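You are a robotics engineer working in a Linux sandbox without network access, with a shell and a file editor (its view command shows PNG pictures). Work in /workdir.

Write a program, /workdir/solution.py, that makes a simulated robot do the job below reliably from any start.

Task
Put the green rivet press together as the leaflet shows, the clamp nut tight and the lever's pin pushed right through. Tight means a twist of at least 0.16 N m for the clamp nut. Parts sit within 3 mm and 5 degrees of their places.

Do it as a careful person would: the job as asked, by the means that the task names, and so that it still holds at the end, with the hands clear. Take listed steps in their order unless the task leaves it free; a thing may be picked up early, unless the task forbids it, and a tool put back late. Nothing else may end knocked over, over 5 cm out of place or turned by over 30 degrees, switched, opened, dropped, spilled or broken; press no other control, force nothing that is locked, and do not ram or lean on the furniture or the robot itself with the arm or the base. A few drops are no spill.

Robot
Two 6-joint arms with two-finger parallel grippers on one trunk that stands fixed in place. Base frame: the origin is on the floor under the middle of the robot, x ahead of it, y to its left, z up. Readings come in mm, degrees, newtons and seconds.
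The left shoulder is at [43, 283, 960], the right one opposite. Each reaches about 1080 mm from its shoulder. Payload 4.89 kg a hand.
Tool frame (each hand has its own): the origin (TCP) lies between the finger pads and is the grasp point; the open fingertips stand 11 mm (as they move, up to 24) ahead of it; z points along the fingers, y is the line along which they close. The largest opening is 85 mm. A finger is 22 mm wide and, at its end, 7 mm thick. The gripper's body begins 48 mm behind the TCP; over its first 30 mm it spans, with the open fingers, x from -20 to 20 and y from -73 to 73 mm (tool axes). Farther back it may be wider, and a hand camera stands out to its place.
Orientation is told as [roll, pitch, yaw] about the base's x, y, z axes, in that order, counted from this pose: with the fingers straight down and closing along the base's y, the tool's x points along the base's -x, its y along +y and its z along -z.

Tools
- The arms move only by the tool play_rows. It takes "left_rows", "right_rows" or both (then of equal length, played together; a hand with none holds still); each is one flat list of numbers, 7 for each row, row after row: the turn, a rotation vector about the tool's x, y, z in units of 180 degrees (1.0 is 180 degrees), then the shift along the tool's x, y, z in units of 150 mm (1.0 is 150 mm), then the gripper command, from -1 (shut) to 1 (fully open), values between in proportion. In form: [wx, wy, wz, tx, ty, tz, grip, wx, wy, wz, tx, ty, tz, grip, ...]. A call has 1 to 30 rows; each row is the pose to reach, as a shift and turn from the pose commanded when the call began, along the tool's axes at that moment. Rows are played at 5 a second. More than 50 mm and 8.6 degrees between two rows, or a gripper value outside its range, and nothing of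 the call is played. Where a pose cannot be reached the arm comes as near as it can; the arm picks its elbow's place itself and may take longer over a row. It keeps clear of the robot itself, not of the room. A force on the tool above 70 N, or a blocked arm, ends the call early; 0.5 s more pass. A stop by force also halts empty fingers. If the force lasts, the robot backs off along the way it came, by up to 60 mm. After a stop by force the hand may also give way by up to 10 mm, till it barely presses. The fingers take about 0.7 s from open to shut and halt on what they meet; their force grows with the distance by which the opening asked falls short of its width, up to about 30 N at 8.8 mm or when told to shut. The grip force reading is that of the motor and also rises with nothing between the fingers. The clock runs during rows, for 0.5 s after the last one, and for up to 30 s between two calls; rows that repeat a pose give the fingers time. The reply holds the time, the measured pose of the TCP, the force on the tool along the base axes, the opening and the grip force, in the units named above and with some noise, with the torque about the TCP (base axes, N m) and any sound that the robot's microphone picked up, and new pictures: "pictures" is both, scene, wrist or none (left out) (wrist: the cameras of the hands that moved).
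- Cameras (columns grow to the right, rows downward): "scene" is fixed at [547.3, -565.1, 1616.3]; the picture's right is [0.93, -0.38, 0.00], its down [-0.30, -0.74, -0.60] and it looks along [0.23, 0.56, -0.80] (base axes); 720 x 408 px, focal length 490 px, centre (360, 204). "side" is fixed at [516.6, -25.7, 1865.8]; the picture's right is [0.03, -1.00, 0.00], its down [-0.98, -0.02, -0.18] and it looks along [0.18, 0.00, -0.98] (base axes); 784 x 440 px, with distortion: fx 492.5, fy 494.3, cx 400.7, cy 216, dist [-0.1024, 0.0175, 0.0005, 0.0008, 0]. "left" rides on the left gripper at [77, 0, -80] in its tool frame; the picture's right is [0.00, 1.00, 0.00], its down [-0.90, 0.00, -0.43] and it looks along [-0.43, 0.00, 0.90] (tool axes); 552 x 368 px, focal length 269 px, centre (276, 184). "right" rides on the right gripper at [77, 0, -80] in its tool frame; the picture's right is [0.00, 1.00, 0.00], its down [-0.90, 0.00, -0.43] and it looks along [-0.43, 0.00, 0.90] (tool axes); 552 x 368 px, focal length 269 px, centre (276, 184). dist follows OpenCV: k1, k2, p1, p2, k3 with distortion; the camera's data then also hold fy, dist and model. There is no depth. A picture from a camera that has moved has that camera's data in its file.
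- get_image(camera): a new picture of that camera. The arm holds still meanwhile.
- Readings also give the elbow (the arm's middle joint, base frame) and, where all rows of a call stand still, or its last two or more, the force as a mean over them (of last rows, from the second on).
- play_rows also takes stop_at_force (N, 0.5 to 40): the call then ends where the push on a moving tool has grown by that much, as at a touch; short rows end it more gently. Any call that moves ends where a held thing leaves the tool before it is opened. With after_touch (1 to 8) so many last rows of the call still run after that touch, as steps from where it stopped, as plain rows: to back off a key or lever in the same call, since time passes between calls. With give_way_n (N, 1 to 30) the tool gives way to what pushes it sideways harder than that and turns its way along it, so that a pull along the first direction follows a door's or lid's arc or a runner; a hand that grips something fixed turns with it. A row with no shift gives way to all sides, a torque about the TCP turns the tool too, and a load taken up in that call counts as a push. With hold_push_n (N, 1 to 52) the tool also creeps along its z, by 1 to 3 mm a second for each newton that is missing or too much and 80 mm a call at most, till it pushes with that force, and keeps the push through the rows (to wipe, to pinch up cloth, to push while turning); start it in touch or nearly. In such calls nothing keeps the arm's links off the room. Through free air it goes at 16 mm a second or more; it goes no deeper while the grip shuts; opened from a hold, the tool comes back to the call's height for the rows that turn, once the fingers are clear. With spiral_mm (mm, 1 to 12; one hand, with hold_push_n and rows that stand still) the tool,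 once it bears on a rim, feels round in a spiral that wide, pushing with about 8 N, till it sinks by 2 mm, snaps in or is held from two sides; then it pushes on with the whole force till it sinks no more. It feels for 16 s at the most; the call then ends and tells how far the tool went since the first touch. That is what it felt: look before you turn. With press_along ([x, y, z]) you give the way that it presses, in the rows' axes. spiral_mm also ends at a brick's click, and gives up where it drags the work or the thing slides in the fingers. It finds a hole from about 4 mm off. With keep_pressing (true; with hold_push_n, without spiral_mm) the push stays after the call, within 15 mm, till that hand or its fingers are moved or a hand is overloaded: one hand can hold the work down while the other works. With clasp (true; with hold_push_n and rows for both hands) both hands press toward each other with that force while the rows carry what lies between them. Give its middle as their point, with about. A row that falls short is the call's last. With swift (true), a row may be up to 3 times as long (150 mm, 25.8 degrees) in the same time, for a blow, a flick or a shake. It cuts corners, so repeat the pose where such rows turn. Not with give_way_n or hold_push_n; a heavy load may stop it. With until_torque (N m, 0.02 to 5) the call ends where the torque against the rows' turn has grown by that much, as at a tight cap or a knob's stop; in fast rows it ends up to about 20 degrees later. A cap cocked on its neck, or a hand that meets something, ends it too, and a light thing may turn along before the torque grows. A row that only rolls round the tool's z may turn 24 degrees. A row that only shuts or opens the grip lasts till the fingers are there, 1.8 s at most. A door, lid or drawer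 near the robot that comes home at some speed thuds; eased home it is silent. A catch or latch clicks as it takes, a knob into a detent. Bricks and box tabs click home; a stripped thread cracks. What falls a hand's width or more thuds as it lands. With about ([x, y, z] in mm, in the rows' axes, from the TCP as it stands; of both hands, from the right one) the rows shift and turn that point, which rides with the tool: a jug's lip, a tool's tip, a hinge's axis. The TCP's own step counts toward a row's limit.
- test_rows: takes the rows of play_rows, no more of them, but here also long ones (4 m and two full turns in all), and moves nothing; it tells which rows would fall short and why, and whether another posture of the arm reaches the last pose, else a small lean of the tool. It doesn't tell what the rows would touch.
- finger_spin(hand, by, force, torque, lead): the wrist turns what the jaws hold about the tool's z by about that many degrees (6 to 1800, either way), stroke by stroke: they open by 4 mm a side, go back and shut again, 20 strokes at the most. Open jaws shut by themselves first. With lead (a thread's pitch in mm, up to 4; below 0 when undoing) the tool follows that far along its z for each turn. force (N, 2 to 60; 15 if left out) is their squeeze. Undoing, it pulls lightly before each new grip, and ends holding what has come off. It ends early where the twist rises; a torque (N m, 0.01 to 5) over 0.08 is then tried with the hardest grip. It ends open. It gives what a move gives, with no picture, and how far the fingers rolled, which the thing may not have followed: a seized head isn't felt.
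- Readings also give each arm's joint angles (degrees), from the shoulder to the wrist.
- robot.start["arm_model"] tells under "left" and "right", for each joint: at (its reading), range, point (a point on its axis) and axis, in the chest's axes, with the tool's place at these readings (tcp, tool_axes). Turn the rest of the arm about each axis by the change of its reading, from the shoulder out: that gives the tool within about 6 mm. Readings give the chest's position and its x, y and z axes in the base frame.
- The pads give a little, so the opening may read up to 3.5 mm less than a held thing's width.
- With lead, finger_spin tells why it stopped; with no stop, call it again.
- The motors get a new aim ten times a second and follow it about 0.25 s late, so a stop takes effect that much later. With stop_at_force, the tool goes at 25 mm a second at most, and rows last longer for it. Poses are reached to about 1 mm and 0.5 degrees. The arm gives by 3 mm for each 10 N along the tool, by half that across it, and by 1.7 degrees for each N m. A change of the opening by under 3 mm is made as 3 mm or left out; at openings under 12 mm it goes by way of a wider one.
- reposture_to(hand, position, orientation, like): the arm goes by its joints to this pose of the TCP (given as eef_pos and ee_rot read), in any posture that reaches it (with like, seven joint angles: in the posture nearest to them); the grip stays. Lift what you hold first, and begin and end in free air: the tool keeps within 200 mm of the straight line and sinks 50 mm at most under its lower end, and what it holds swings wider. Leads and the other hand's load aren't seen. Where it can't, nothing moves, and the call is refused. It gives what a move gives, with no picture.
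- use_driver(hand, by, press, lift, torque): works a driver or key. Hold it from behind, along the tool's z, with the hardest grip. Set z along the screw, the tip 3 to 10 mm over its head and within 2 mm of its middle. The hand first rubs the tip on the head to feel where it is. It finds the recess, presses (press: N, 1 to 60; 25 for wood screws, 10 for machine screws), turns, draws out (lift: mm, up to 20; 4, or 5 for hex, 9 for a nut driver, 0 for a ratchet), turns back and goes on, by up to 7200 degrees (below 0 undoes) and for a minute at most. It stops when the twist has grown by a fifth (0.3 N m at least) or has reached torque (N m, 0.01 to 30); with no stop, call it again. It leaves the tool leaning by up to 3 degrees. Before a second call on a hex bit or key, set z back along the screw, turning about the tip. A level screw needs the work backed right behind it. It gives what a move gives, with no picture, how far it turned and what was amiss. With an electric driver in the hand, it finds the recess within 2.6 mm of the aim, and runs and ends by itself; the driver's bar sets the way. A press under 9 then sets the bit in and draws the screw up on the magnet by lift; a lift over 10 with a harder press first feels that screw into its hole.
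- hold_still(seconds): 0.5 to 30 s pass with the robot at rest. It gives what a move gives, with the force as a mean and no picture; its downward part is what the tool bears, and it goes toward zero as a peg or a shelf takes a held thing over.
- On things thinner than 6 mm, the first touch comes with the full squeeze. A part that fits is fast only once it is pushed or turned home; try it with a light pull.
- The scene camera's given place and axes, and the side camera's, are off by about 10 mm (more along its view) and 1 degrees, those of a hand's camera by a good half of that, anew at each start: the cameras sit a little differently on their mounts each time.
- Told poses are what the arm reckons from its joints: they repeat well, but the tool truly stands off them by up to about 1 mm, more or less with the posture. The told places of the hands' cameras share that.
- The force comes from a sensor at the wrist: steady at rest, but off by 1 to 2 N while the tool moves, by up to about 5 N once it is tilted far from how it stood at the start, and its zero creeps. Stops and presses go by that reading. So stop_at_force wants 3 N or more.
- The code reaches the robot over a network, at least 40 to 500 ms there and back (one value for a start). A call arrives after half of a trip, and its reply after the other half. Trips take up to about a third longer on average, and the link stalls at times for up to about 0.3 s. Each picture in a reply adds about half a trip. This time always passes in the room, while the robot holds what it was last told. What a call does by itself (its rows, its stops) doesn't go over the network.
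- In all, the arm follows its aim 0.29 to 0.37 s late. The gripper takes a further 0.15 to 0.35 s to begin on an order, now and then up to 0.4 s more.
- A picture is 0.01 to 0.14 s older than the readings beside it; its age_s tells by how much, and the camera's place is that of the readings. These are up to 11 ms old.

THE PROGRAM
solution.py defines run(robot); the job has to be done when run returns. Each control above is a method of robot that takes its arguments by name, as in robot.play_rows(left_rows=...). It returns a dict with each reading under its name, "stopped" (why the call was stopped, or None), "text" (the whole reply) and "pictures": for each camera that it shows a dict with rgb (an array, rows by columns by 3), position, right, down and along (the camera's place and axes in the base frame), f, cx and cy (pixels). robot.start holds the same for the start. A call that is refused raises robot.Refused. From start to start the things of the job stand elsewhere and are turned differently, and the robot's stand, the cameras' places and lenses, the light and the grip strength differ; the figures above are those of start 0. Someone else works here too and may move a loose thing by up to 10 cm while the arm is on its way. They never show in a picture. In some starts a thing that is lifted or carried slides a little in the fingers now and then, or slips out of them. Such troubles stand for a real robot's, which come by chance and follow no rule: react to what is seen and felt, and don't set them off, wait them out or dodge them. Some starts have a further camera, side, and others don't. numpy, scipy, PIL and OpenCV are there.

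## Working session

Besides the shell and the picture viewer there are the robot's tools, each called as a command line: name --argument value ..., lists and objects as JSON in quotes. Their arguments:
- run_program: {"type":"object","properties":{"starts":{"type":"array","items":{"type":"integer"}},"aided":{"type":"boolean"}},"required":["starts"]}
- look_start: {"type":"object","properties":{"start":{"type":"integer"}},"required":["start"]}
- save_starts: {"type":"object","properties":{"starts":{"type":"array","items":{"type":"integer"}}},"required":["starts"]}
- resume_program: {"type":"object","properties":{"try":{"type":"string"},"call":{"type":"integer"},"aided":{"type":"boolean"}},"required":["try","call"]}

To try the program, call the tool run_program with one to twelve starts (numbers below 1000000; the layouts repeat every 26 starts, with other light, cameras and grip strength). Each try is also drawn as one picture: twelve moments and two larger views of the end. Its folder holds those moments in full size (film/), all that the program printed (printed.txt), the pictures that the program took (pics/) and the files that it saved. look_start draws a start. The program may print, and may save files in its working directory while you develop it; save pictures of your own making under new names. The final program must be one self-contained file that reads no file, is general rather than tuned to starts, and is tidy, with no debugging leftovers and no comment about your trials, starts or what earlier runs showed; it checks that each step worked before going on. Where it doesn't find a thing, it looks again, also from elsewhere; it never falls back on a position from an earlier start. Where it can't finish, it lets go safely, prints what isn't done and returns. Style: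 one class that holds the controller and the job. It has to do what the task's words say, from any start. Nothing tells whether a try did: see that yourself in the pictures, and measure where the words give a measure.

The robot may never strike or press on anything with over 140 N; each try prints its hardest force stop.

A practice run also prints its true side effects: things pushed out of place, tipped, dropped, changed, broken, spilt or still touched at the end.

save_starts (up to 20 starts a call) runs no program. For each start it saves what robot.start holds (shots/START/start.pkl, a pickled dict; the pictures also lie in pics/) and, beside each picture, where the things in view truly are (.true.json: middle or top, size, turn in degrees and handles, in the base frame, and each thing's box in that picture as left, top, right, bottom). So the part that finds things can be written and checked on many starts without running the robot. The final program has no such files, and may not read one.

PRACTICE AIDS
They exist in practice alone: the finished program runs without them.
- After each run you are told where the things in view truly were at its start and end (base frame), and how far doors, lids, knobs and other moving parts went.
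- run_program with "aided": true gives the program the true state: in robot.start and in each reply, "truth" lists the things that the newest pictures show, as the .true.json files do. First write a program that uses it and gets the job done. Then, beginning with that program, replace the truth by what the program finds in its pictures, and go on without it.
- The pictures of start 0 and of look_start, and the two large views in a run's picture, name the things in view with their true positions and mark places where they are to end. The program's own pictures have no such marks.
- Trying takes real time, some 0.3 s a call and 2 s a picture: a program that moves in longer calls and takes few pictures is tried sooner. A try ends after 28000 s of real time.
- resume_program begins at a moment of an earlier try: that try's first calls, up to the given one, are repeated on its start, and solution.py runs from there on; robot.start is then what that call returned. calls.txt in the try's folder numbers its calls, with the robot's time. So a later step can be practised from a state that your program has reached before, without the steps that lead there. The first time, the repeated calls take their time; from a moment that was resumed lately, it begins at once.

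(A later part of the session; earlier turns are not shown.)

```bash
cd /workdir; cat src/3_planning.py
```

```text
    # ------------------------------------------------------------ planning

    def obstacles(self, hand=None, without=None):
        """Points on all that a hand has to keep clear of, each with an extra margin."""
        skipped = (without, hand in self.held and self.held[hand].name)
        clouds = [(apply(pose, SHAPES[name].cloud), 12 if name == 'leaflet' else 0)
                  for name, pose in self.where.items() if name not in skipped]
        if hand:
            clouds.append((apply(self.aim[self.other(hand)], hand_cloud(round(self.gap(self.other(hand))))), 6))
        return np.vstack([np.pad(points, ((0, 0), (0, 1)), constant_values=margin) for points, margin in clouds])

    def clearance(self, hand, pose, gap, cloud, load=None):
        """How near the hand, its wrist and its load come to the bench or to a point of the cloud; 40 at most."""
        bodies = [(hand_solids(gap), hand_corners(gap), pose)]
        if load:
            bodies.append((SHAPES[load.name].solids, SHAPES[load.name].corners, pose @ invert(load.grip)))
        room = [40]
        for solids, corners, frame in bodies:
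            points = apply(invert(frame), cloud[:, :3])
            near = np.maximum(corners.min(0) - points, points - corners.max(0)).max(1) < 40 + cloud[:, 3]
            room.append((distance(solids, points[near]) - cloud[near, 3]).min(initial=40))
            room.append(3 * (apply(frame, corners)[:, 2].min() - self.bench.high) - 2 if self.bench else 40)
        joints = self.posture(hand, pose).joints
        high = cloud[cloud[:, 2] > joints[:, 2].min() - 110]
        room.append((length(high[:, None, :3] - joints) - high[:, 3:]).min(initial=200) - 66)
        return min(room)

    def bother(self, hand, pose, way_out, gaps, cloud):
        """What speaks against gripping or letting go at a pose that is reached along a way; inf if it can't be."""
        postures = [self.posture(hand, shift(share * way_out) @ pose) for share in (0, 1)]
        stretch, roll = max(p.stretch for p in postures), max(abs(p.roll) for p in postures)
        if stretch > LONGEST_STRETCH - 6 or roll > 165:
            return np.inf
        room = self.clearance(hand, pose, gaps[0], cloud)
        for share in np.linspace(0, 1, 2 + int(length(way_out) / 25)):
            if room > 1.2:
                room = min(room, self.clearance(hand, shift(share * way_out) @ pose, gaps[1], cloud))
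        if room <= 1.2:
            return np.inf
        return 6 / room + max(0, stretch - 770) / 20 + (roll / 160) ** 2 / 2 + 6 * abs(pose[2, 1])

    def grasps(self, name, pose):
        """The ways to take a thing that lies at a pose, the most natural first."""
        found, axis, readings = [], pose[:3, 0 if name == 'lever' else 2], [pose]
        if name in REVERSIBLE and abs(axis[2]) < 0.9:
            readings.append(pose @ about(SHAPES[name].middle, turn('x', 180)))
        for spot, held in product(GRIPS[name], readings):
            centre, standing = apply(held, spot.point), spot.across is None and abs(axis[2]) > 0.9
            if spot.across is None:
                yaws = range(0, 360, 15) if standing else bearing(axis) + np.array([0, 180])
            else:
                across = held[:3, spot.across]
                held = about(centre, spin(swing(across, across * [1, 1, 0]))) @ held
                yaws = bearing(across) + np.array([90, -90]) if abs(across[2]) < 0.3 else []
            for yaw, lean, bite in product(yaws, (10, 15, 0, 20, 30, 40, 45, -10, -20, -30, -45), (7, 5.5, 4, 2.5)):
                ahead = bite if standing and abs(lean) < 40 else bite - 8 * abs(np.sin(np.radians(lean)))
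                tool = shift(centre) @ attitude(yaw, lean) @ shift(0, 0, ahead - fingertip(spot.width))
                averted = turn('z', yaw)[:3, 0] @ pose[:3, :3] @ spot.facing < -0.5
                found.append(SimpleNamespace(
                    name=name, width=spot.width, grip=invert(held) @ tool, reach=invert(pose) @ tool,
                    cost=spot.cost + abs(lean - spot.lean) / 20 + (7 - bite) ** 2 / 10,
                    fitting=abs(lean - spot.lean) < spot.leeway and not averted))
        return sorted(found, key=lambda grasp: grasp.cost)

    def taking(self, hand, grasp, pose, cloud):
        """The bother of taking a thing by a grasp, and how far to open the fingers for it."""
        own = apply(invert(grasp.reach), SHAPES[grasp.name].cloud)
        width = round(grasp.width)
        options = [(np.inf, WIDE)]
        if distance(hand_solids(width)[4:], own).min() > 1.5:
            options = [(self.bother(hand, pose @ grasp.reach, np.array([0, 0, 55]), (width, width + play), cloud)
                        + 8 / play, width + play) for play in (18, 9)]
        return min(options)

    def best_goal(self, hand, grasp, goals, way_out, cloud, known):
        """Of the poses at which a thing may be set, the one that suits a grasp best, after its bother."""
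        options, width, tools = [(np.inf, None)], round(grasp.width), goals @ grasp.grip
        downward = tools[:, 2, 2] < STEEPEST
        for goal, tool in zip(goals[downward], tools[downward]):
            key = (hand, width, *tool[:3].round(1).ravel())
            if key not in known:
                known[key] = self.bother(hand, tool, way_out, (width, width + 9), cloud)
            options.append((known[key], goal))
        return min(options, key=lambda option: option[0])

    def plan(self, name, pose, hands, stops=None, takings=None):
        """The best hand and grasp to take a part from a pose to its place or else to one of the stops, or None."""
        goals, way_out = self.places(name) if stops is None else (stops, np.array([0, 0, 55]))
        cloud, known, best = self.obstacles(without=name), {}, SimpleNamespace(cost=1000)
        takings = {} if takings is None else takings
        for (number, grasp), hand in product(enumerate(self.grasps(name, pose)), hands):
            if (grasp.cost + 1 > best.cost or (stops is None and not grasp.fitting)
                    or (goals @ grasp.grip)[:, 2, 2].min() > STEEPEST):
                continue
            if (number, hand) not in takings:
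                takings[number, hand] = self.taking(hand, grasp, pose, cloud)
            taking, opening = takings[number, hand]
            if grasp.cost + taking + 0.2 < best.cost:
                setting, goal = self.best_goal(hand, grasp, goals, way_out, cloud, known)
                if grasp.cost + taking + setting < best.cost:
                    best = SimpleNamespace(**{**vars(grasp), 'cost': grasp.cost + taking + setting},
                                           hand=hand, goal=goal, opening=opening)
        return best if best.cost < 1000 else None

    def places(self, name):
        """The poses in which a part sits right, and the way out from there to where it is lined up."""
        place, parent = SEATS[name], self.where[SEATS[name].parent]
        poses = [parent @ place.pose @ turn('z', angle) for angle in range(0, 360, 15 if name in ROUND else 360)]
        return np.array(poses), -parent[:3, :3] @ place.way * (place.depth + 7)

    def free_spots(self, name, near):
        """Points on the bench with room all round for a thing and a hand, the nearest to a point first."""
        spots = np.mgrid[400:1200:30, -600:600:30, 1:2].reshape(3, -1).T
        spots = spots[distance([self.bench], spots * [1, 1, 0] + [0, 0, 300]) < -45 - SHAPES[name].span / 2, :2]
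        room = cKDTree(self.obstacles(without=name)[:, :2]).query(spots)[0] - SHAPES[name].span
        order = np.argsort(length(spots - near[:2]) + 8 * np.maximum(0, 50 - room))
        chosen = []
        for spot in spots[order][room[order] > 15]:
            if all(length(spot - other) > 70 for other in chosen):
                chosen.append(spot)
        return chosen[:6]

    def on_bench(self, name, resting, spot, yaw):
        pose = turn('z', yaw) @ resting @ shift(-SHAPES[name].middle)
        return shift(*spot, self.bench.high - apply(pose, SHAPES[name].corners)[:, 2].min()) @ pose

    def relay(self, name, hands):
        """A plan to shift a part on the bench, best to where one of the hands gets it to its place; or None."""
        goal, takings, makeshift = self.places(name)[0][0], {}, None
        spots = self.free_spots(name, goal[:3, 3] * [0.8, 0.5, 0])
        for (resting, _), spot in product(STOPS[name], spots):
            upright = name in ROUND and resting[2, 2] > 0.9
            heading = bearing(goal[:3, 0]) if name not in ROUND else 90
            for yaw in [0] if upright else heading + np.array([0, 45, -45, 90, -90, 180]):
                stop = self.on_bench(name, resting, spot, yaw)
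                stops = np.array([stop @ turn('z', angle) for angle in range(0, 360, 30 if name in ROUND else 360)])
                first = self.plan(name, self.where[name], self.free_hands(), stops, takings)
                if first and self.plan(name, first.goal, hands):
                    return first
                makeshift = makeshift or first
        return makeshift

    def make_room(self, name):
        """A plan to take away the loose part that lies nearest to this one, or None."""
        tree = cKDTree(apply(self.where[name], SHAPES[name].cloud))
        loose = (set(SEATS) & set(self.where)) - self.done - {name} - {load.name for load in self.held.values()}
        _, nearest = min([(60, '')] + [(tree.query(apply(self.where[other], SHAPES[other].cloud))[0].min(), other)
                                       for other in loose])
        return self.relay(nearest, HANDS) if nearest else None
```

```bash
cd /workdir; cat src/4_vision.py
```

```text
    # ------------------------------------------------------------ seeing

    def look(self, hand):
        """Takes a picture with a hand's camera. A hand's first picture has to show mostly bench."""
        shot = self.robot.get_image(camera=hand)['pictures'][hand]
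        rgb, told = shot['rgb'].astype(np.float32), camera_pose(shot)
        bench = self.bench_colour.setdefault(hand, np.median(rgb[90:230, 130:420], axis=(0, 1)))
        tools = {side: self.tool(side) for side in HANDS}
        tools[hand] = told @ invert(self.mount[hand])
        image = cv2.GaussianBlur(rgb * np.float32(130 / bench.mean()), (0, 0), 0.6)
        slopes = np.stack([cv2.Sobel(image, -1, *order) / 8 for order in ((1, 0), (0, 1))], axis=-1)
        return SimpleNamespace(hand=hand, told=told, offset=np.zeros(3), tools=tools,
                               gaps={side: round(self.gap(side)) for side in HANDS},
                               focal=shot['f'], centre=np.array([shot['cx'], shot['cy']]) - 0.5,
                               size=np.array(rgb.shape[1::-1]), colours=colour_maps(rgb, bench),
                               image=image, slopes=slopes)

    def eye(self, view):
        return shift(view.offset) @ view.told @ self.mount_error[view.hand]

    def project(self, view, points):
        """The pixels of points, and which of them lie in the picture."""
        local = apply(invert(self.eye(view)), points)
        pixels = view.focal * local[..., :2] / np.maximum(local[..., 2:], 1) + view.centre
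        return pixels, (local[..., 2] > 20) & (pixels > 3).all(-1) & (pixels < view.size - 4).all(-1)

    def blockers(self, view, names):
        """The hands and these things as groups of solids, each with its pose and a margin."""
        groups = [(hand_solids(view.gaps[side])[:-2 if side == view.hand else None], view.tools[side], 1.0)
                  for side in HANDS]
        return groups + [(SHAPES[name].solids, self.where[name], -1.2) for name in names]

    def in_sight(self, view, name, pose, points, own=True):
        eye = self.eye(view)[:3, 3]
        seen = self.project(view, points)[1]
        groups = self.blockers(view, set(self.where) - {name}) + own * [(SHAPES[name].solids, pose, -0.25)]
        for solids, frame, margin in groups:
            back = invert(frame)
            seen[seen] = ~screened(solids, apply(back, points[seen]), apply(back, eye), margin)
        return seen

    def unexplained(self, view, name=None):
        """The pixels that show neither a hand nor a piece of a known thing that might be taken for this one."""
        alike = {name and SHAPES[name].solids[0].colour, 'paper', name != 'die' and 'wood'}
        pieces = [([solid for solid in SHAPES[other].solids if solid.colour in alike], pose, 0)
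                  for other, pose in self.where.items() if other != name]
        free = np.ones(view.size[::-1], np.uint8)
        for solids, frame, _ in self.blockers(view, []) + pieces:
            for solid in solids:
                corners = apply(frame, np.vstack(solid.corners))
                if apply(invert(self.eye(view)), corners)[:, 2].min() > 5:
                    cv2.fillConvexPoly(free, cv2.convexHull(self.project(view, corners)[0].astype(np.int32)), 0)
        return cv2.erode(free, np.ones((4, 4), np.uint8))

    def visible_edges(self, view, name, pose):
        """Points on the edges of a thing that a picture should show distinctly, with pixels and normals."""
        points, directions, numbers = outline_of(SHAPES[name], apply(invert(pose), self.eye(view)[:3, 3]))
        points, directions = apply(pose, points), directions @ pose[:3, :3].T
        wanted = 0.08 * np.minimum(np.bincount(numbers), EDGE_WORTH).sum()
        keep = self.in_sight(view, name, pose, points)
        points, numbers = points[keep], numbers[keep]
        pixels = self.project(view, points)[0]
        along = unit(self.project(view, points + 0.1 * directions[keep])[0] - pixels)
        normals = along[:, ::-1] * [1, -1]
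        one, two = cKDTree(pixels).query_pairs(6, output_type='ndarray').T
        twins = ((numbers[one] != numbers[two]) & (abs((along[one] * along[two]).sum(1)) > 0.9)
                 & (abs(((pixels[one] - pixels[two]) * normals[one]).sum(1)) < 2.5))
        keep = ~np.isin(np.arange(len(points)), [one[twins], two[twins]])
        eye, points, normals, numbers = self.eye(view), points[keep], normals[keep], numbers[keep]
        local = apply(invert(eye), points)
        inward = -(normals * local[:, :2]).sum(1) / local[:, 2]
        pull = np.column_stack([normals, inward]) * view.focal / local[:, 2:] @ eye[:3, :3].T
        return SimpleNamespace(points=points, pixels=pixels[keep], normals=normals, pull=pull, wanted=wanted,
                               shares=np.minimum(1, EDGE_WORTH / np.bincount(numbers)[numbers]))

    def match(self, view, name, pose, reach):
        """Pairs the visible edges of a thing at this pose with edges in the picture."""
        edges = self.visible_edges(view, name, pose)
        image, colour = view.image, SHAPES[name].solids[0].colour
        if reach > 3 and colour != 'wood':
            image = np.dstack([image, 100 * view.colours[COLOURS.index(colour)]])
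        edges.misses, strengths = nearest_edges(image, edges.pixels, edges.normals, reach)
        edges.weights = ramp(strengths, 4, 20)
        return edges

    def scan(self, name, views, pose, directions):
        """Slides a thing over a plane and returns the few poses at which its edges meet the most contrast."""
        offsets = np.mgrid[-16:17, -16:17].reshape(2, -1).T @ directions * 0.6 * SHAPES[name].step
        scores = np.zeros(len(offsets))
        for view in views:
            edges = self.visible_edges(view, name, pose)
            pixels, inside = self.project(view, edges.points + offsets[:, None])
            columns, rows = np.moveaxis((pixels + 0.5) * inside[..., None], -1, 0).astype(int)
            across = (view.slopes[rows, columns] @ edges.normals[:, :, None])[..., 0]
            scores += (inside * ramp(length(across), 3, 16)) @ edges.shares
        grid = scores.reshape(33, 33).astype(np.float32)
        peaks = np.flatnonzero(grid == cv2.dilate(grid, np.ones((3, 3))))
        return [shift(offsets[peak]) @ pose for peak in peaks[np.argsort(-scores[peaks])[:3]]]

    def refine(self, name, pose, views, slack, axes=np.eye(4), reaches=(6, 4, 2.5, 1.5, 1.5)):
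        """Fits a thing's edges to pictures. Slack is how far it may shift along and turn about the axes."""
        frame = axes.copy()
        frame[:3, 3] = apply(pose, SHAPES[name].middle)
        inside, twist = invert(frame) @ pose, np.zeros(6)
        for reach in reaches:
            found = [self.match(view, name, pose, reach) for view in views]
            jacobian = np.vstack([leverage(edges, frame @ shift(twist[:3])) for edges in found])
            step, support = robust_step(jacobian, found, slack, twist, reach, PICTURE_WORTH)
            twist += step
            pose = frame @ nudge(twist) @ inside
        return SimpleNamespace(pose=pose, support=support)

    def likeness(self, name, poses, views, masks=None):
        """How well the colours on and around a thing agree with the pictures; with masks, for many poses."""
        form, chance = SHAPES[name], np.random.default_rng(0)
        spots, labels = form.skin, form.colours
        if form.solids[0].colour == 'wood':
            spots = np.vstack([edge for edge in form.edges if edge[0, 2] > form.corners[:, 2].min()])
            spots[:, 3:] = 0, 0, 1
        chosen = chance.permutation(len(spots))[:140 if len(poses) > 200 else 400]
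        halo = chance.permutation(form.halo[abs(form.halo[:, 3:] @ poses[0, 2, :3]) < 0.5, :3])[:24]
        turned = np.swapaxes(poses[:, :3, :3], 1, 2)
        points = np.vstack([spots[chosen, :3], halo]) @ turned + poses[:, None, :3, 3]
        normals, own = spots[chosen, 3:] @ turned, len(chosen)
        labels = np.append(labels[chosen], [form.colours[0]] * len(halo))
        mirrors = labels[:own] == np.where(normals[..., 2] < 0.5, COLOURS.index('steel'), -1)
        mirrors |= labels[:own] == np.where(normals[..., 2] > 0.9, COLOURS.index('brass'), -1)
        agreed, asked = np.zeros((2, *points.shape[:2]))
        for number, view in enumerate(views):
            pixels, inside = self.project(view, points)
            columns, rows = np.moveaxis((pixels + 0.5) * inside[..., None], -1, 0).astype(int)
            sight = unit(self.eye(view)[:3, 3] - form.middle @ turned - poses[:, :3, 3])
            weight = 1.0 * inside * (masks[number][rows, columns] if masks else
                                     self.in_sight(view, name, poses[0], points[0], own=False))
            weight[:, :own] *= np.maximum((normals @ sight[..., None])[..., 0], 0) * ~mirrors
            agreed += weight * view.colours[labels, rows, columns]
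            asked += weight
        on = agreed[:, :own].sum(1) / (asked[:, :own].sum(1) + 0.04 * (~mirrors).sum(1) + 0.1)
        return on * (1 - (agreed[:, own:].sum(1) + 1) / (asked[:, own:].sum(1) + 2))

    def coverage(self, views, masks, colour, points):
        """How much of a colour the pictures show around each point."""
        agreed, asked = np.zeros((2, len(points)))
        for view, mask in zip(views, masks):
            pixels, inside = self.project(view, points)
            columns, rows = ((pixels + 0.5) * inside[:, None]).astype(int).T
            amount = cv2.blur(view.colours[COLOURS.index(colour)].astype(np.float32) * mask, (9, 9))
            agreed += inside * mask[rows, columns] * amount[rows, columns]
            asked += inside * mask[rows, columns]
        return agreed / (asked + 0.3)

    def outline_bench(self, views, height):
        grid = np.moveaxis(np.mgrid[350:1500:10, -1000:1000:10, height:height + 1], 0, -1)
        share = self.coverage(views, [self.unexplained(view) for view in views], 'bench', grid.reshape(-1, 3))
        area = cv2.morphologyEx((share > 0.6).astype(np.uint8).reshape(grid.shape[:2]), cv2.MORPH_OPEN, np.ones((5, 5)))
        _, pieces, sizes, _ = cv2.connectedComponentsWithStats(area)
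        top = grid[pieces == 1 + sizes[1:, cv2.CC_STAT_AREA].argmax()][:, 0, :2]
        self.bench = prism('bench', cv2.boxPoints(cv2.minAreaRect(top.astype(np.float32))), 0, height)

    def search(self, name, views, resting, floor, yaws=range(0, 360, 15)):
        """The likeliest poses of a thing that rests in this attitude at this height, by colour."""
        form, masks = SHAPES[name], [self.unexplained(view, name) for view in views]
        landmark = apply(resting, np.vstack(form.solids[0].corners).mean(0))
        drop = floor - apply(resting, form.corners)[:, 2].min()
        resting = shift(*-landmark[:2], drop) @ resting
        cell, (low, high) = 2 * form.step, np.percentile(self.bench.outline, [0, 100], axis=0)
        spots = np.mgrid[low[0]:high[0]:cell, low[1]:high[1]:cell, 1:2].reshape(3, -1).T
        away = np.min([length((spots - shoulder)[:, :2]) for shoulder in self.shoulder.values()], axis=0)
        spots = spots[(distance([self.bench], spots) < 0) & (away < 1000 + form.span)]
        spots[:, 2] = landmark[2] + drop
        yaws = [0] if name in ROUND and abs(resting[2, 2]) > 0.99 else yaws
        spots = spots[np.argsort(-self.coverage(views, masks, form.solids[0].colour, spots))[:6000 // len(yaws)]]
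        places = np.array([(x, y, yaw) for x, y, _ in spots for yaw in yaws])

        scores, best = self.likeness(name, flat_poses(places) @ resting, views, masks), []
        chance = np.random.default_rng(0)
        for _ in range(6):
            place = places[scores.argmax()]
            scores[(length(places[:, :2] - place[:2]) < 25) & (abs(wrap(places[:, 2] - place[2])) < 50)] = -1
            for size in (1, 0.5, 0.25):
                tries = place + size * chance.normal(size=(100, 3)) * [cell, cell, 8 * (len(yaws) > 1)]
                tries[0] = place
                worth = self.likeness(name, flat_poses(tries) @ resting, views, masks)
                place = tries[worth.argmax()]
            best.append((worth.max(), flat_poses(place[None])[0] @ resting))
        return [pose for _, pose in sorted(best, key=lambda found: -found[0])[:4]]

    def showing(self, views, point):
        """The three nearest pictures that show a point."""
        views = sorted(views, key=lambda view: length(view.told[:3, 3] - point))
        return [view for view in views if self.project(view, point[None])[1][0]][:3]

    def fits(self, name, views, guesses, slack, axes=None):
        """Fits each guessed pose to the pictures; the fit that they bear out best comes first."""
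        fits = []
        for guess in guesses:
            near = self.showing(views, apply(guess, SHAPES[name].middle))
            fit = self.refine(name, guess, near if near and name != 'leaflet' else views, slack,
                              turn('z', bearing(guess[:3, 0])) if axes is None else axes)
            fit.colour = self.likeness(name, fit.pose[None], views)[0]
            fit.worth = (0.1 + fit.colour) * fit.support ** 2
            fits.append(fit)
        return sorted(fits, key=lambda fit: -fit.worth)

    def polish(self, name, views, guesses):
        """Fits a resting thing from the guessed poses, then from likely ones around the best of them."""
        slack = (15, 15, 0.5, 25, 0.7, 15) if name == 'lever' else (15, 15, 0.3, 0.2, 0.2, 15)
        likely = []
        for fit in self.fits(name, views, guesses, slack)[:3]:
            near = self.showing(views, apply(fit.pose, SHAPES[name].middle))
            likely += [fit.pose] + self.scan(name, near, fit.pose, np.eye(3)[:2])
        if name == 'lever':
            rolled = [likely[0] @ turn('x', roll) for roll in np.arange(22.5, 180, 22.5)]
            near = self.showing(views, apply(likely[0], SHAPES[name].middle))
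            likely += [self.scan(name, near, pose, np.eye(3)[:2])[0] for pose in rolled]
        fit = self.fits(name, views, likely, slack)[0]
        if name == 'lever' and fit.pose[2, 2] < 0:
            fit.pose = fit.pose @ turn('x', 180)
        return fit

    def find_fixture(self, name, views):
        """The pose of the leaflet, the die's block or the lever's cradle that the pictures bear out best."""
        floor, yaw = self.bench.high, bearing(self.where['base'][:3, 0])
        if name == 'block':
            guesses = [shift(apply(self.where['die'], (0, 0, 14))) @ turn('z', angle) for angle in range(0, 360, 30)]
        elif name == 'cradle':
            guesses = [pose @ shift(along, 0, 0) for pose in self.search(name, views, np.eye(4), floor, [yaw])
                       for along in (-24, -12, 0, 12, 24)]
            guesses.append(shift(*apply(self.where['lever'], (68, 0, 0))[:2], floor) @ turn('z', yaw))
        else:
            guesses = self.search(name, views, np.eye(4), floor, range(-45, 46, 15))
        return self.polish(name, views, guesses)

    def find(self, name, views, fallen=False):
        """The pose of a resting part that the pictures bear out best."""
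        fits, thickest = [], np.vstack(SHAPES[name].solids[0].corners).mean(0)
        rests = RESTS[name] + fallen * FALLS[name]
        for resting, height in rests + fallen * [(resting, PLATE) for resting, _ in rests]:
            fits.append(self.polish(name, views, self.search(name, views, resting, self.bench.high + height)))
            if name not in ROUND or abs(resting[2, 2]) < 0.9:
                pose = fits[-1].pose
                fits.append(self.polish(name, views, [about(apply(pose, thickest), turn('z', 180)) @ pose]))
        return max(fits, key=lambda fit: fit.worth)

    def calibrate(self, views, base, twists):
        """Fits the base's pose together with the twists by which the cameras sit off their told places."""
        twists, offsets = np.array(twists, float), np.zeros((len(views), 3))
        for reach, give in ((14, 6), (10, 6), (7, 4), (4, 2), (2.5, 0.5), (1.5, 0.4), (1.5, 0.4)):
            self.mount_error = {hand: nudge(twist) for hand, twist in zip(HANDS, twists)}
            blocks, found = [], []
            for number, view in enumerate(views):
                view.offset = offsets[number]
                edges = self.match(view, 'base', base, reach)
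                block = np.zeros((len(edges.misses), 18 + offsets.size))
                first = 6 + 6 * HANDS.index(view.hand)
                block[:, :6] = leverage(edges, base)
                block[:, first:first + 6] = -leverage(edges, self.eye(view))
                block[:, 18 + 3 * number:21 + 3 * number] = -edges.pull
                blocks.append(block)
                found.append(edges)
            slack = [50, 50, 50, 0.01, 0.01, 20] + [6, 6, 8, 0.6, 0.6, 0.6] * 2 + [give] * offsets.size
            strain = np.concatenate([np.zeros(6), twists.ravel(), offsets.ravel()])
            step, support = robust_step(np.vstack(blocks), found, slack, strain, reach)
            base = base @ nudge(step[:6] * [1, 1, 1, 0, 0, 1])
            twists += step[6:18].reshape(2, 6)
            offsets += step[18:].reshape(-1, 3)
        return SimpleNamespace(base=base, twists=twists, support=support)

    def viewpoint(self, hand, target, veer, lean):
        """A free pose within reach from which a hand's camera looks at a point from well above, or None."""
        heading, cloud = bearing(target - self.shoulder[hand]), self.obstacles(hand)
        for tilt, far in product((0, 10, 20, 30, 40), range(230, 400, 20)):
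            pose = (shift(target) @ turn('z', heading) @ turn('y', -tilt) @ attitude(veer, lean)
                    @ shift(-apply(self.mount[hand], (0, 0, far))))
            posture = self.posture(hand, pose)
            if (pose[2, 3] > self.bench.high + 160 and posture.stretch < 795 and abs(posture.roll) < 168
                    and self.clearance(hand, pose, WIDE, cloud) >= 25):
                return pose
        return None

    def look_at(self, target, veer=0, lean=0, hands=HANDS):
        """A close picture of a point, as a list that is empty if no free hand can take it."""
        for hand in sorted(hands, key=lambda side: length(target - self.shoulder[side])):
            if hand not in self.held:
                self.park(self.other(hand))
                pose = self.viewpoint(hand, target, veer, lean)
                if pose is not None:
                    self.opening[hand] = WIDE
                    self.travel(hand, pose)
                    return [self.look(hand)]
        return []

    def look_across(self, hand, name):
        """Brings a hand's camera to where it best tells how the other hand's load stands before its place."""
        carrier = self.other(hand)
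        pose, view = self.where[name], self.look(carrier)
        self.opening[hand] = self.opening[hand] if hand in self.held else 30
        gap = round(self.gap(hand)) if hand in self.held else 30
        wrist = np.column_stack([self.posture(carrier, self.aim[carrier]).joints, [60] * 3])
        cloud = np.vstack([self.obstacles(hand), wrist])
        cloud = np.vstack([cloud, cloud - np.append(self.places(name)[1], 0)])

        def knowledge(picture):
            rows = leverage(self.visible_edges(picture, name, pose), pose)
            return rows.T @ rows / max(1, len(rows) / PICTURE_WORTH)

        known, options = knowledge(view) + np.eye(6) / 25, []
        for yaw, lean, far in product(range(-90, 91, 15), (20, 40, 55), (140, 180, 230, 290, 360)):
            tool = shift(pose[:3, 3]) @ attitude(yaw, lean) @ shift(-apply(self.mount[hand], (0, -0.2 * far, far)))
            posture = self.posture(hand, tool)
            if (posture.stretch < 795 and abs(posture.roll) < 165
                    and self.clearance(hand, tool, gap, cloud, self.held.get(hand)) >= 20):
                picture = SimpleNamespace(**{**vars(view), 'hand': hand, 'told': tool @ self.mount[hand],
                                             'tools': {**view.tools, hand: tool}, 'gaps': {**view.gaps, hand: gap}})
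                options.append((np.trace(np.linalg.inv(known + knowledge(picture))[:3, :3]), tool))
        for _, tool in sorted(options, key=lambda option: option[0])[:7:2]:
            with suppress(RuntimeError):
                self.travel(hand, tool)
                return

    def overview(self, aside=0):
        """Pictures of the whole bench from above."""
        views = []
        for hand in self.free_hands():
            side = np.sign(self.shoulder[hand][1])
            self.park(self.other(hand))
            self.opening[hand] = WIDE
            for x, y, z, yaw, lean in ((690, 330, 1090, 0, 0), (850, 370, 1050, -90, 0), (660, 130, 1110, 0, 28)):
                self.travel(hand, shift(x, side * (y + aside) + 50, z) @ attitude(side * yaw, lean))
                views.append(self.look(hand))
        return views

    def locate(self, name, views):
        """Finds a resting part for sure. Pictures that it takes to that end are added to the views."""
        for number, veer in enumerate((0, 75, -75, None, 0, 140, -140, 40)):
            if views:
                fit = self.find(name, views, fallen=name in self.handled or number > 1)
                middle = apply(fit.pose, SHAPES[name].middle)
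                close = [view for view in self.showing(views, middle) if length(view.told[:3, 3] - middle) < 300]
                if fit.support > 0.55 - 0.02 * number and fit.colour > 0.15 and len(close) > (name in self.handled):
                    self.where[name] = fit.pose
                    return
            views += self.look_at(middle, veer) if views and veer is not None else self.overview(-90)
        raise RuntimeError(f'the {name} is not to be seen')

    def lose(self, name):
        """Notes that a part is no longer where it was thought to be."""
        self.last_seen[name] = np.append(apply(self.where.pop(name), SHAPES[name].middle)[:2], self.bench.high)

    def find_base(self):
        """Finds the bench, the leaflet, the base and how the cameras sit."""
        self.views, around = self.overview(), []
        self.outline_bench(self.views, 740)
        guesses = [self.search('base', self.views, np.eye(4), height)[0] for height in range(700, 781, 20)]
        self.where['base'] = guesses[2]
        self.where['leaflet'] = self.find_fixture('leaflet', self.views).pose
        middle = apply(guesses[2], (45, 0, 10))
        for hand, (veer, lean) in product(HANDS[::-1], ((-150, 0), (-75, -5), (0, 25), (75, -15), (150, 0))):
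            around += self.look_at(middle, veer, lean, [hand])
        flip = about(SHAPES['base'].middle, turn('z', 180))
        fits = [self.calibrate(around, pose, np.zeros((2, 6))) for guess in guesses for pose in (guess, guess @ flip)]
        fit = max(fits, key=lambda fit: fit.support)
        fit = self.calibrate(around, fit.base, fit.twists)
        if fit.support < 0.7:
            raise RuntimeError('the base is not to be seen')
        self.where['base'] = fit.base
        self.outline_bench(self.views, fit.base[2, 3] - PLATE)
        self.views += around[2::5]
        del self.where['leaflet']
        self.where['leaflet'] = self.find_fixture('leaflet', self.views).pose

    def find_parts(self):
        for name in ('head', 'lever', 'collar', 'guard', 'spring', 'nut', 'die', 'ram', 'pin'):
            if name not in self.where:
                self.locate(name, self.views)
        for name in ('block', 'cradle'):
            fit = self.find_fixture(name, self.views)
            if fit.support < 0.5:
                fit = self.find_fixture(name, self.views + self.look_at(apply(fit.pose, SHAPES[name].middle), 60))
            if fit.support > 0.42:
                self.where[name] = fit.pose
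        self.views.clear()
```

```bash
cd /workdir; cat src/5_job.py
```

```text
    # ------------------------------------------------------------ handling

    def anchored_look(self, hand):
        """A picture whose camera is set right by the base in it, as the arm stands a little off its told pose."""
        view, base = self.look(hand), self.where['base']
        fit = self.refine('base', base, [view], (0.6, 0.6, 0.6, 0.01, 0.01, 0.01), reaches=(4, 2.5, 1.5, 1.5))
        view.offset = base[:3, 3] - fit.pose[:3, 3]
        return view

    def watch(self, *hands):
        """Pictures of the press by these hands; they also tell how the head stands in its play on the column."""
        views, base = [self.anchored_look(hand) for hand in hands], self.where['base']
        if 'head' in self.done:
            yaws = spin_of(invert(base) @ self.where['head'])[2], -1.5, 0, 1.5
            fits = [self.refine('head', base @ SEATS['head'].pose @ turn('z', yaw) @ turn('y', 0.4), views,
                                (0.5, 0.6, 0.4, 0.2, 0.4, 1.5), base) for yaw in yaws]
            fit = max(fits, key=lambda fit: fit.support)
            self.where['head'] = fit.pose if fit.support > 0.4 else self.where['head']
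        return views

    def holds(self, hand):
        return hand in self.held and abs(self.gap(hand) - self.held[hand].width + 0.7) < 3

    def aligned(self, pose, goal):
        """A round thing's pose, laid on the goal's axis with the least turn."""
        pose = spin(swing(pose[:3, 2], goal[:3, 2])) @ pose
        return shift(goal[:3, 3] - pose[:3, 3]) @ pose

    def apart(self, name, pose, other):
        """The farthest that any point of a thing moves from one pose to another."""
        return length(apply(pose, SHAPES[name].corners) - apply(other, SHAPES[name].corners)).max()

    def pick(self, plan):
        """Takes a thing as planned, watching it on the way down; False if the plan no longer suits."""
        hand, name = plan.hand, plan.name
        self.park(self.other(hand))
        self.opening[hand] = plan.opening
        self.travel(hand, shift(0, 0, 55) @ self.where[name] @ plan.reach)
        for above, below in ((55, 22), (22, 0)):
            before, fit = self.where[name], self.polish(name, [self.look(hand)], [self.where[name]])
            if fit.support < 0.42 or fit.colour < 0.12:
                self.lose(name)
                self.move_by(hand, (0, 0, 40), pace=10)
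                return False
            self.where[name] = pose = self.aligned(before, fit.pose) if name in ROUND else fit.pose
            if (self.apart(name, before, pose) > 10 or abs((pose @ plan.reach)[2, 1]) > 0.1
                    or self.taking(hand, plan, pose, self.obstacles(without=name))[0] == np.inf):
                return False
            self.settle(hand, shift(0, 0, above) @ pose @ plan.reach)
            self.move(hand, shift(0, 0, below) @ pose @ plan.reach, pace=4, stop_at_force=5)
            if self.tool(hand)[2, 3] - (pose @ plan.reach)[2, 3] > below + 2.5:
                self.lose(name)
                raise RuntimeError(f'the fingers met something on the way to the {name}')
        self.set_fingers(hand, 0)
        plan.origin = self.where[name] @ plan.reach @ invert(plan.grip)
        plan.trusted, plan.doubtful, plan.outside = plan.grip, False, None
        self.held[hand] = plan
        self.handled.add(name)
        if not self.holds(hand):
            raise RuntimeError(f'the fingers missed the {name}')
        self.move_by(hand, (0, 0, 20), pace=4)
        self.move_by(hand, (0, 0, 25), pace=10)
        self.check_hold(hand, [self.look(hand)])
        return True

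    def check_hold(self, hand, views, least=0.3):
        """Measures the pose of what a hand holds. The first of the pictures is that hand's own.

        The part is taken to have slid or tilted between the pads only if that fits the pictures clearly better."""
        load = self.held[hand]
        name, alone = load.name, len(views) == 1
        if not self.holds(hand):
            raise RuntimeError(f'the {name} has slipped out')
        if name == 'pin' and load.width == 18 and self.gap(hand) < 17:
            load.width, load.trusted = 16, turn('z', 30) @ load.trusted
        tool = shift(views[0].offset) @ views[0].tools[hand]
        pose, give = tool @ invert(load.trusted), 1 if name == 'lever' else 0.15
        fit = self.refine(name, pose, views, (1, 0.5, 0.7, 0.15, give, give), tool)
        if fit.support < 0.75 or (name == 'lever' and not alone):
            pads, plane = apply(tool, (0, 0, fingertip(load.width) - 6)), tool[:3, [0, 2]].T
            tilted = [about(pads, spin(tool[:3, 1] * angle)) @ pose for angle in (0, -3, 3, -7, 7, -14, 14, -24, 24)]
            tilted += [self.scan(name, views, guess, plane)[0] for guess in tilted]
            for guesses, tilt in ((self.scan(name, views, pose, plane), give), (tilted, 3)):
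                rival = self.fits(name, views, guesses, (3, 0.5, 3, 0.15, tilt, give), tool)[0]
                fit = rival if rival.support > fit.support + (0.2 if alone else 0.06) else fit
        if fit.support < least:
            raise RuntimeError(f'the {name} does not sit right in the hand')
        load.grip, self.where[name] = invert(fit.pose) @ tool, fit.pose
        if not alone or self.apart(name, pose, fit.pose) > 2.5:
            load.trusted, load.doubtful = load.grip, alone
        return fit.pose

    def let_go(self, hand):
        self.set_fingers(hand, self.held.pop(hand).width + 9)

    def lower(self, hand, depth):
        """Lowers a load till it bears on something, lets go and lifts the hand."""
        self.move_by(hand, (0, 0, -depth), pace=2, stop_at_force=4)
        self.let_go(hand)
        self.move_by(hand, (0, 0, 50), pace=10)

    def set_down(self, hand, goal):
        """Sets what a hand holds on the bench."""
        load = self.held[hand]
        self.travel(hand, shift(0, 0, 55) @ goal @ load.grip)
        self.check_hold(hand, [self.look(hand)])
        self.settle(hand, shift(0, 0, 55) @ goal @ load.grip)
        self.move_by(hand, (0, 0, -45), pace=5, stop_at_force=5)
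        self.lower(hand, 16)

    def roll_upright(self):
        """Rolls the lever under the shut fingertips till its bar stands on edge, as the jaws need it."""
        pose, cloud, up = self.where['lever'], self.obstacles(without='lever'), np.array([0, 0, 40])
        aside, ways = np.cross([0, 0, HANDLE], pose[:3, 0]) * np.arctan2(pose[2, 1], pose[2, 2]), []
        for hand, along, flip in product(self.free_hands(), (140, 168, 196), (0, 180)):
            top = apply(pose, (along, 0, 0)) + (0, 0, HANDLE + fingertip(0))
            start, end = (shift(top + share * aside) @ attitude(bearing(aside) + flip) for share in (-0.5, 1.5))
            ways.append((max(self.bother(hand, tool, up, (0, 0), cloud) for tool in (start, end)), hand, start))
        bother, hand, start = min(ways, key=lambda way: way[0])
        if bother == np.inf:
            raise RuntimeError('the lever lies on its side where no hand can roll it')
        self.park(self.other(hand))
        self.opening[hand] = 0
        self.travel(hand, shift(up) @ start)
        if not self.move(hand, shift(0, 0, -5) @ start, pace=2, stop_at_force=3):
            self.move_by(hand, 2 * aside, pace=2, hold_push_n=5)
        self.move_by(hand, up, pace=8)
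        self.lose('lever')

    def bring_near(self, name, hands):
        """A plan by which one of the hands takes a part to its place; if need be the part is shifted first."""
        for _ in range(6):
            if name not in self.where:
                self.locate(name, self.look_at(self.last_seen[name]))
            if name == 'lever' and abs(self.where[name][2, 1]) > 0.26:
                self.roll_upright()
                continue
            plan = self.plan(name, self.where[name], hands)
            if plan:
                return plan
            plan = self.relay(name, hands) or self.make_room(name)
            if not plan:
                raise RuntimeError(f'no hand can take the {name} from where it lies')
            if self.pick(plan):
                self.set_down(plan.hand, plan.goal)
        raise RuntimeError(f'the {name} does not come within reach')

    def fetch(self, name, hands=HANDS):
        """Gets a part into one of the hands, gripped as its place needs it, and tells into which."""
        for _ in range(6):
            for hand, load in self.held.items():
                if load.name == name:
                    return hand
            self.pick(self.bring_near(name, hands))
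        raise RuntimeError(f'the {name} could not be taken')

    def present(self, hand):
        """Carries a part to just before its place."""
        load = self.held[hand]
        goals, way_out = self.places(load.name)
        bother, goal = self.best_goal(hand, load, goals, way_out, self.obstacles(without=load.name), {})
        if bother == np.inf or not load.fitting:
            raise RuntimeError(f'the {load.name} sits too badly in the hand')
        self.travel(hand, shift(way_out) @ goal @ load.grip)

    def correct(self, hand, pose, share):
        """Moves a part seen at a pose to a share of the way out of its place; tells how far off it was."""
        name = self.held[hand].name
        goals, way_out = self.places(name)
        goal = shift(share * way_out) @ (self.aligned(pose, goals[0]) if name in ROUND else goals[0])
        self.move(hand, goal @ invert(pose) @ self.aim[hand], pace=3, twirl=2)
        return self.apart(name, pose, goal)

    def line_up(self, hand, *helpers):
        for _ in range(4):
            if self.correct(hand, self.check_hold(hand, self.watch(hand, *helpers)), 1) < 1.2:
                return

    def insert(self, hand, *helpers, forces=(5, 5), beyond=3):
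        """Moves a lined-up part into its place and returns the pose in which it is seen there.

        Where it meets a rim it backs off and tries a little aside. Once the pin is in the fork, it is the lever
        that is moved aside instead."""
        load, lined_up = self.held[hand], dict(self.aim)
        place, way_out = SEATS[load.name], self.places(load.name)[1]
        inward, end, force = -unit(way_out), self.tool(hand)[:3, 3] - way_out, forces[0]
        searches = {side: list(place.search @ self.where[place.parent][:3, :3].T) for side in HANDS}
        load.outside = self.aim[hand]

        def left():
            return (end - self.tool(hand)[:3, 3]) @ inward

        while True:
            self.move_by(hand, inward * (left() + beyond), pace=2, stop_at_force=force)
            if left() < min(3, 0.6 + place.depth / 2) or not self.holds(hand):
                pose = self.check_hold(hand, self.watch(hand, *helpers), least=0)
                if length((pose - self.places(load.name)[0][0])[:3, 3]) < 5:
                    return pose
                raise RuntimeError(f'the {load.name} has shifted in the fingers')
            mover = self.other(hand) if load.name == 'pin' and left() < place.depth - 5 else hand
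            if not searches[mover]:
                raise RuntimeError(f'the {load.name} does not go in')
            self.move_by(hand, -inward * (6 if load.name == 'pin' else 2.5), pace=3)
            self.aim[hand] = self.tool(hand)
            advance = (self.aim[mover] - lined_up[mover])[:3, 3] @ inward * inward
            self.move(mover, shift(advance + searches[mover].pop(0)) @ lined_up[mover], pace=1.5, stop_at_force=8)
            force = min(force + 4, forces[1])

    def sits(self, name, views, goal):
        """Tells whether a part is seen in its place. If it is seen close by, its pose is noted as well."""
        guesses = [shift(0, 0, height) @ goal for height in (0, 4)]
        fit = self.fits(name, views, guesses, (1, 1, 1.5, 1, 1, 1.5))[0]
        if fit.support < 0.4 or fit.colour < 0.1:
            return False
        self.where[name] = fit.pose
        return length(apply(fit.pose, SHAPES[name].middle) - apply(goal, SHAPES[name].middle)) < 2.5

    # ------------------------------------------------------------ the steps

    def fit(self, name):
        """Takes a part, sets it in its place and sees that it sits there."""
        if name in self.handled and name not in self.where:
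            goal = self.places(name)[0][0]
            if self.sits(name, self.look_at(goal[:3, 3], 50, 15) + self.look_at(goal[:3, 3], -50, 15), goal):
                return
        hand = self.fetch(name)
        helper = self.other(hand)
        self.park(helper)
        self.present(hand)
        self.line_up(hand)
        if self.held[hand].doubtful:
            self.look_across(helper, name)
            self.line_up(hand, helper)
            self.park(helper)
        self.insert(hand)
        self.let_go(hand)
        self.move_by(hand, (0, 0, 35), pace=8)
        if not self.sits(name, self.watch(hand), self.places(name)[0][0]):
            self.lose(name)
            raise RuntimeError(f'the {name} does not sit in its place')

    def twist(self, hand):
        """The torque with which something resists the hand's clockwise turn."""
        return self.reply[hand + '_wrist_torque'][2]

    def tighten(self):
        """Runs the nut down in quarter turns that keep the fingers clear of the fork, then nips it up."""
        base = self.where['base']
        options = [(hand, bearing(base[:3, 0]) + flip) for hand in HANDS for flip in (0, 180)]

        def on_nut(yaw, height):
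            return shift(apply(base, (0, 0, height + 5))) @ attitude(yaw) @ shift(0, 0, -fingertip(41))

        def strain(hand, yaw):
            postures = [self.posture(hand, on_nut(yaw + angle, 130)) for angle in (-50, 0, 50)]
            return postures[1].stretch + 1000 * (abs(postures[1].roll) > 118)

        hand, yaw = min(options, key=lambda option: strain(*option))
        height = apply(invert(base), self.where['nut'][:3, 3])[2]
        self.park(self.other(hand))
        self.opening[hand] = 52
        self.travel(hand, on_nut(yaw + 45, height + 30))
        base = shift(-self.anchored_look(hand).offset) @ base
        for _ in range(45):
            self.move(hand, on_nut(yaw + 45, height), pace=5, twirl=8.4)
            self.set_fingers(hand, 0)
            if abs(self.gap(hand) - 41) > 2.5:
                self.set_fingers(hand, 50)
                raise RuntimeError('the fingers missed the nut')
            height = max(90, height - PITCH / 4)
            self.where['nut'] = self.where['base'] @ shift(0, 0, height)
            free = self.move(hand, on_nut(yaw - 45, height), twirl=3.5 if height < 93 else 8.4, until_torque=0.095)
            self.set_fingers(hand, 50)
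            if not free and self.nip_up(hand, yaw):
                self.move_by(hand, (0, 0, 35), pace=8)
                if not self.sits('nut', self.watch(hand), self.where['base'] @ shift(0, 0, 90)):
                    raise RuntimeError('the nut is tight but not down on the head')
                return
        raise RuntimeError('the nut does not get tight')

    def nip_up(self, hand, yaw):
        """Turns the nut on by single degrees till it is tight, with a margin for the sensor's noise."""
        left = wrap(bearing(-self.aim[hand][:3, 0]) - yaw) + 45
        if left < 45:
            self.move(hand, self.aim[hand] @ turn('z', -30 * ((90 - left) // 30)))
        slack = []
        for _ in range(6):
            self.follow(hand, [self.aim[hand]])
            slack.append(self.twist(hand))
        self.set_fingers(hand, 0)
        twists = [0, 0]
        while len(twists) < 45 and np.median(twists[-3:]) < TIGHT:
            self.follow(hand, [self.aim[hand] @ turn('z', 1)] * 2)
            twists.append(self.twist(hand) - np.mean(slack))
        self.set_fingers(hand, 50)
        return np.median(twists[-3:]) >= TIGHT

    def pin_standoff(self, hand):
        """How far the pin's head is seen to stand off the fork."""
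        views = self.watch(hand)
        goals, way_out = self.places('pin')
        goal, outward = self.aligned(self.where['pin'], goals[0]), unit(way_out)
        guesses = [shift(outward * far) @ goal for far in (0, 3, 6, 10, 15)]
        fit = self.fits('pin', views, guesses, (0.3, 3, 0.3, 0.3, 0.3, 0.3), self.where['head'])[0]
        self.where['pin'] = fit.pose
        return (fit.pose - goal)[:3, 3] @ outward

    def drive_home(self, hand):
        """Lets go of the pin once it is seen to be right through; if it isn't, takes it afresh and pushes on."""
        load, outward = self.held[hand], unit(self.places('pin')[1])
        self.let_go(hand)
        for _ in range(3):
            home = self.aim[hand]
            self.move_by(hand, 12 * outward + (0, 0, 25), pace=8)
            standoff = self.pin_standoff(hand)
            if standoff < 1.5:
                return True
            self.move(hand, shift((self.where['pin'] @ load.grip - home)[:3, 3] @ outward * outward) @ home, pace=4,
                      stop_at_force=6)
            self.set_fingers(hand, 0)
            self.move_by(hand, -outward * (standoff + 8), pace=2, stop_at_force=28)
            self.set_fingers(hand, load.width + 9)
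        self.move_by(hand, 12 * outward + (0, 0, 25), pace=8)
        return self.pin_standoff(hand) < 1.5

    def straighten(self, holder, watcher):
        """Leads the lever, and with it the head, to the middle of their play, and lowers it onto the ram."""
        base = self.where['base']
        for _ in range(4):
            lever = invert(base) @ self.check_hold(holder, self.watch(holder, watcher))
            pivot, yaw = lever[:3, 3], bearing(lever[:3, 0])
            if abs(pivot[1]) < 0.5 and abs(yaw) < 0.4:
                break
            change = shift(0, -pivot[1], 0) @ about(pivot, turn('z', -yaw))
            self.move(holder, base @ change @ invert(base) @ self.aim[holder], pace=1, stop_at_force=12)
        change = about(pivot, turn('y', LEVER_DROOP - 0.7 + np.degrees(lever[2, 0])))
        self.move(holder, base @ change @ invert(base) @ self.aim[holder], pace=2, stop_at_force=6)

    def is_pinned(self, holder):
        """Tells by a light pull whether the pin holds the lever."""
        hung = self.aim[holder]
        loose = self.move_by(holder, 8 * unit(self.places('lever')[1]), pace=1, stop_at_force=5)
        self.move(holder, hung, pace=2, stop_at_force=8)
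        return not loose

    def hang_lever(self):
        """One hand holds the lever in the fork while the other pushes the pin through."""
        handle = apply(self.places('lever')[0][0], (200, 0, 0))
        holder, pusher = sorted(HANDS, key=lambda hand: length(handle - self.shoulder[hand]) - length(
            self.where['base'][:3, 3] - self.shoulder[hand]))
        if not self.held:
            self.bring_near('lever', [holder])
        self.fetch('pin', [pusher])
        self.fetch('lever', [holder])
        self.park(pusher)
        self.present(holder)
        self.look_across(pusher, 'lever')
        self.line_up(holder, pusher)
        self.correct(holder, self.insert(holder, pusher, forces=(3, 3), beyond=0), 0)
        self.correct(holder, self.check_hold(holder, self.watch(holder, pusher)), 0)
        self.present(pusher)
        self.line_up(pusher)
        if not self.holds(holder):
            raise RuntimeError('the lever has slipped out')
        self.insert(pusher, forces=(14, 26), beyond=8)
        if not self.is_pinned(holder):
            raise RuntimeError('the pin has missed the hole in the lever')
        self.done.add('lever')
        try:
            if self.drive_home(pusher):
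                self.done.add('pin')
            self.straighten(holder, pusher)
        finally:
            self.let_go(holder)
            self.move_by(holder, (0, 0, 40), pace=8)
        resting = self.where['base'] @ shift(63, 0, 142) @ turn('y', LEVER_DROOP)
        if self.sits('lever', self.watch(holder, pusher), resting):
            self.done.add('straightening')

    # ------------------------------------------------------------ the whole job

    def recover(self):
        """After a step has gone wrong: draws back what was on its way in, notes what has slipped, lifts the hands."""
        self.aim = {hand: self.tool(hand) for hand in HANDS}
        for hand, load in sorted(self.held.items(), key=lambda item: item[1].name != 'pin'):
            if not self.holds(hand):
                self.lose(load.name)
                self.let_go(hand)
            elif load.outside is not None:
                self.move(hand, load.outside, pace=4, stop_at_force=30 if load.name == 'pin' else 12)
                load.outside, load.doubtful = None, True
        for hand in HANDS:
            self.move(hand, self.within_reach(hand, shift(0, 0, 40) @ self.aim[hand]), pace=8, stop_at_force=15)

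    def empty_hands(self):
        """Puts what the hands hold back where it lay or, failing that, on whatever is beneath."""
        for hand, load in list(self.held.items()):
            with suppress(*self.troubles):
                self.park(self.other(hand))
                self.set_down(hand, load.origin)
            if hand in self.held:
                self.aim[hand] = self.tool(hand)
                self.lower(hand, self.holds(hand) * (self.aim[hand][2, 3] - self.bench.high))
                self.lose(load.name)

    def attempt(self, title, step, *arguments):
        """Tries a step till it is done, now and then from a fresh grip, and tells whether it is."""
        for number in range(1, 10):
            try:
                step(*arguments)
                return True
            except self.troubles as trouble:
                print(f'{title}: {trouble}')
            with suppress(*self.troubles):
                self.recover()
                if number % 3 == 0:
                    self.empty_hands()
            if title in self.done:
                return True
        return False

    def run(self):
        steps = [('finding the base', self.find_base), ('finding the parts', self.find_parts)]
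        steps += [(name, self.fit, name) for name in ('die', 'guard', 'collar', 'head', 'nut')]
        steps += [('tightening', self.tighten), ('spring', self.fit, 'spring'), ('ram', self.fit, 'ram'),
                  ('lever', self.hang_lever)]
        for title, *step in steps:
            if title not in self.done:
                if not self.attempt(title, *step):
                    break
                self.done.add(title)
        for hand in HANDS:
            with suppress(*self.troubles):
                self.park(hand)
        undone = [title for title, *_ in steps + [('pin',), ('straightening',)] if title not in self.done]
        print('Not done: ' + ', '.join(undone) if undone else 'The press is put together.')


def run(robot):
    RivetPress(robot).run()
```

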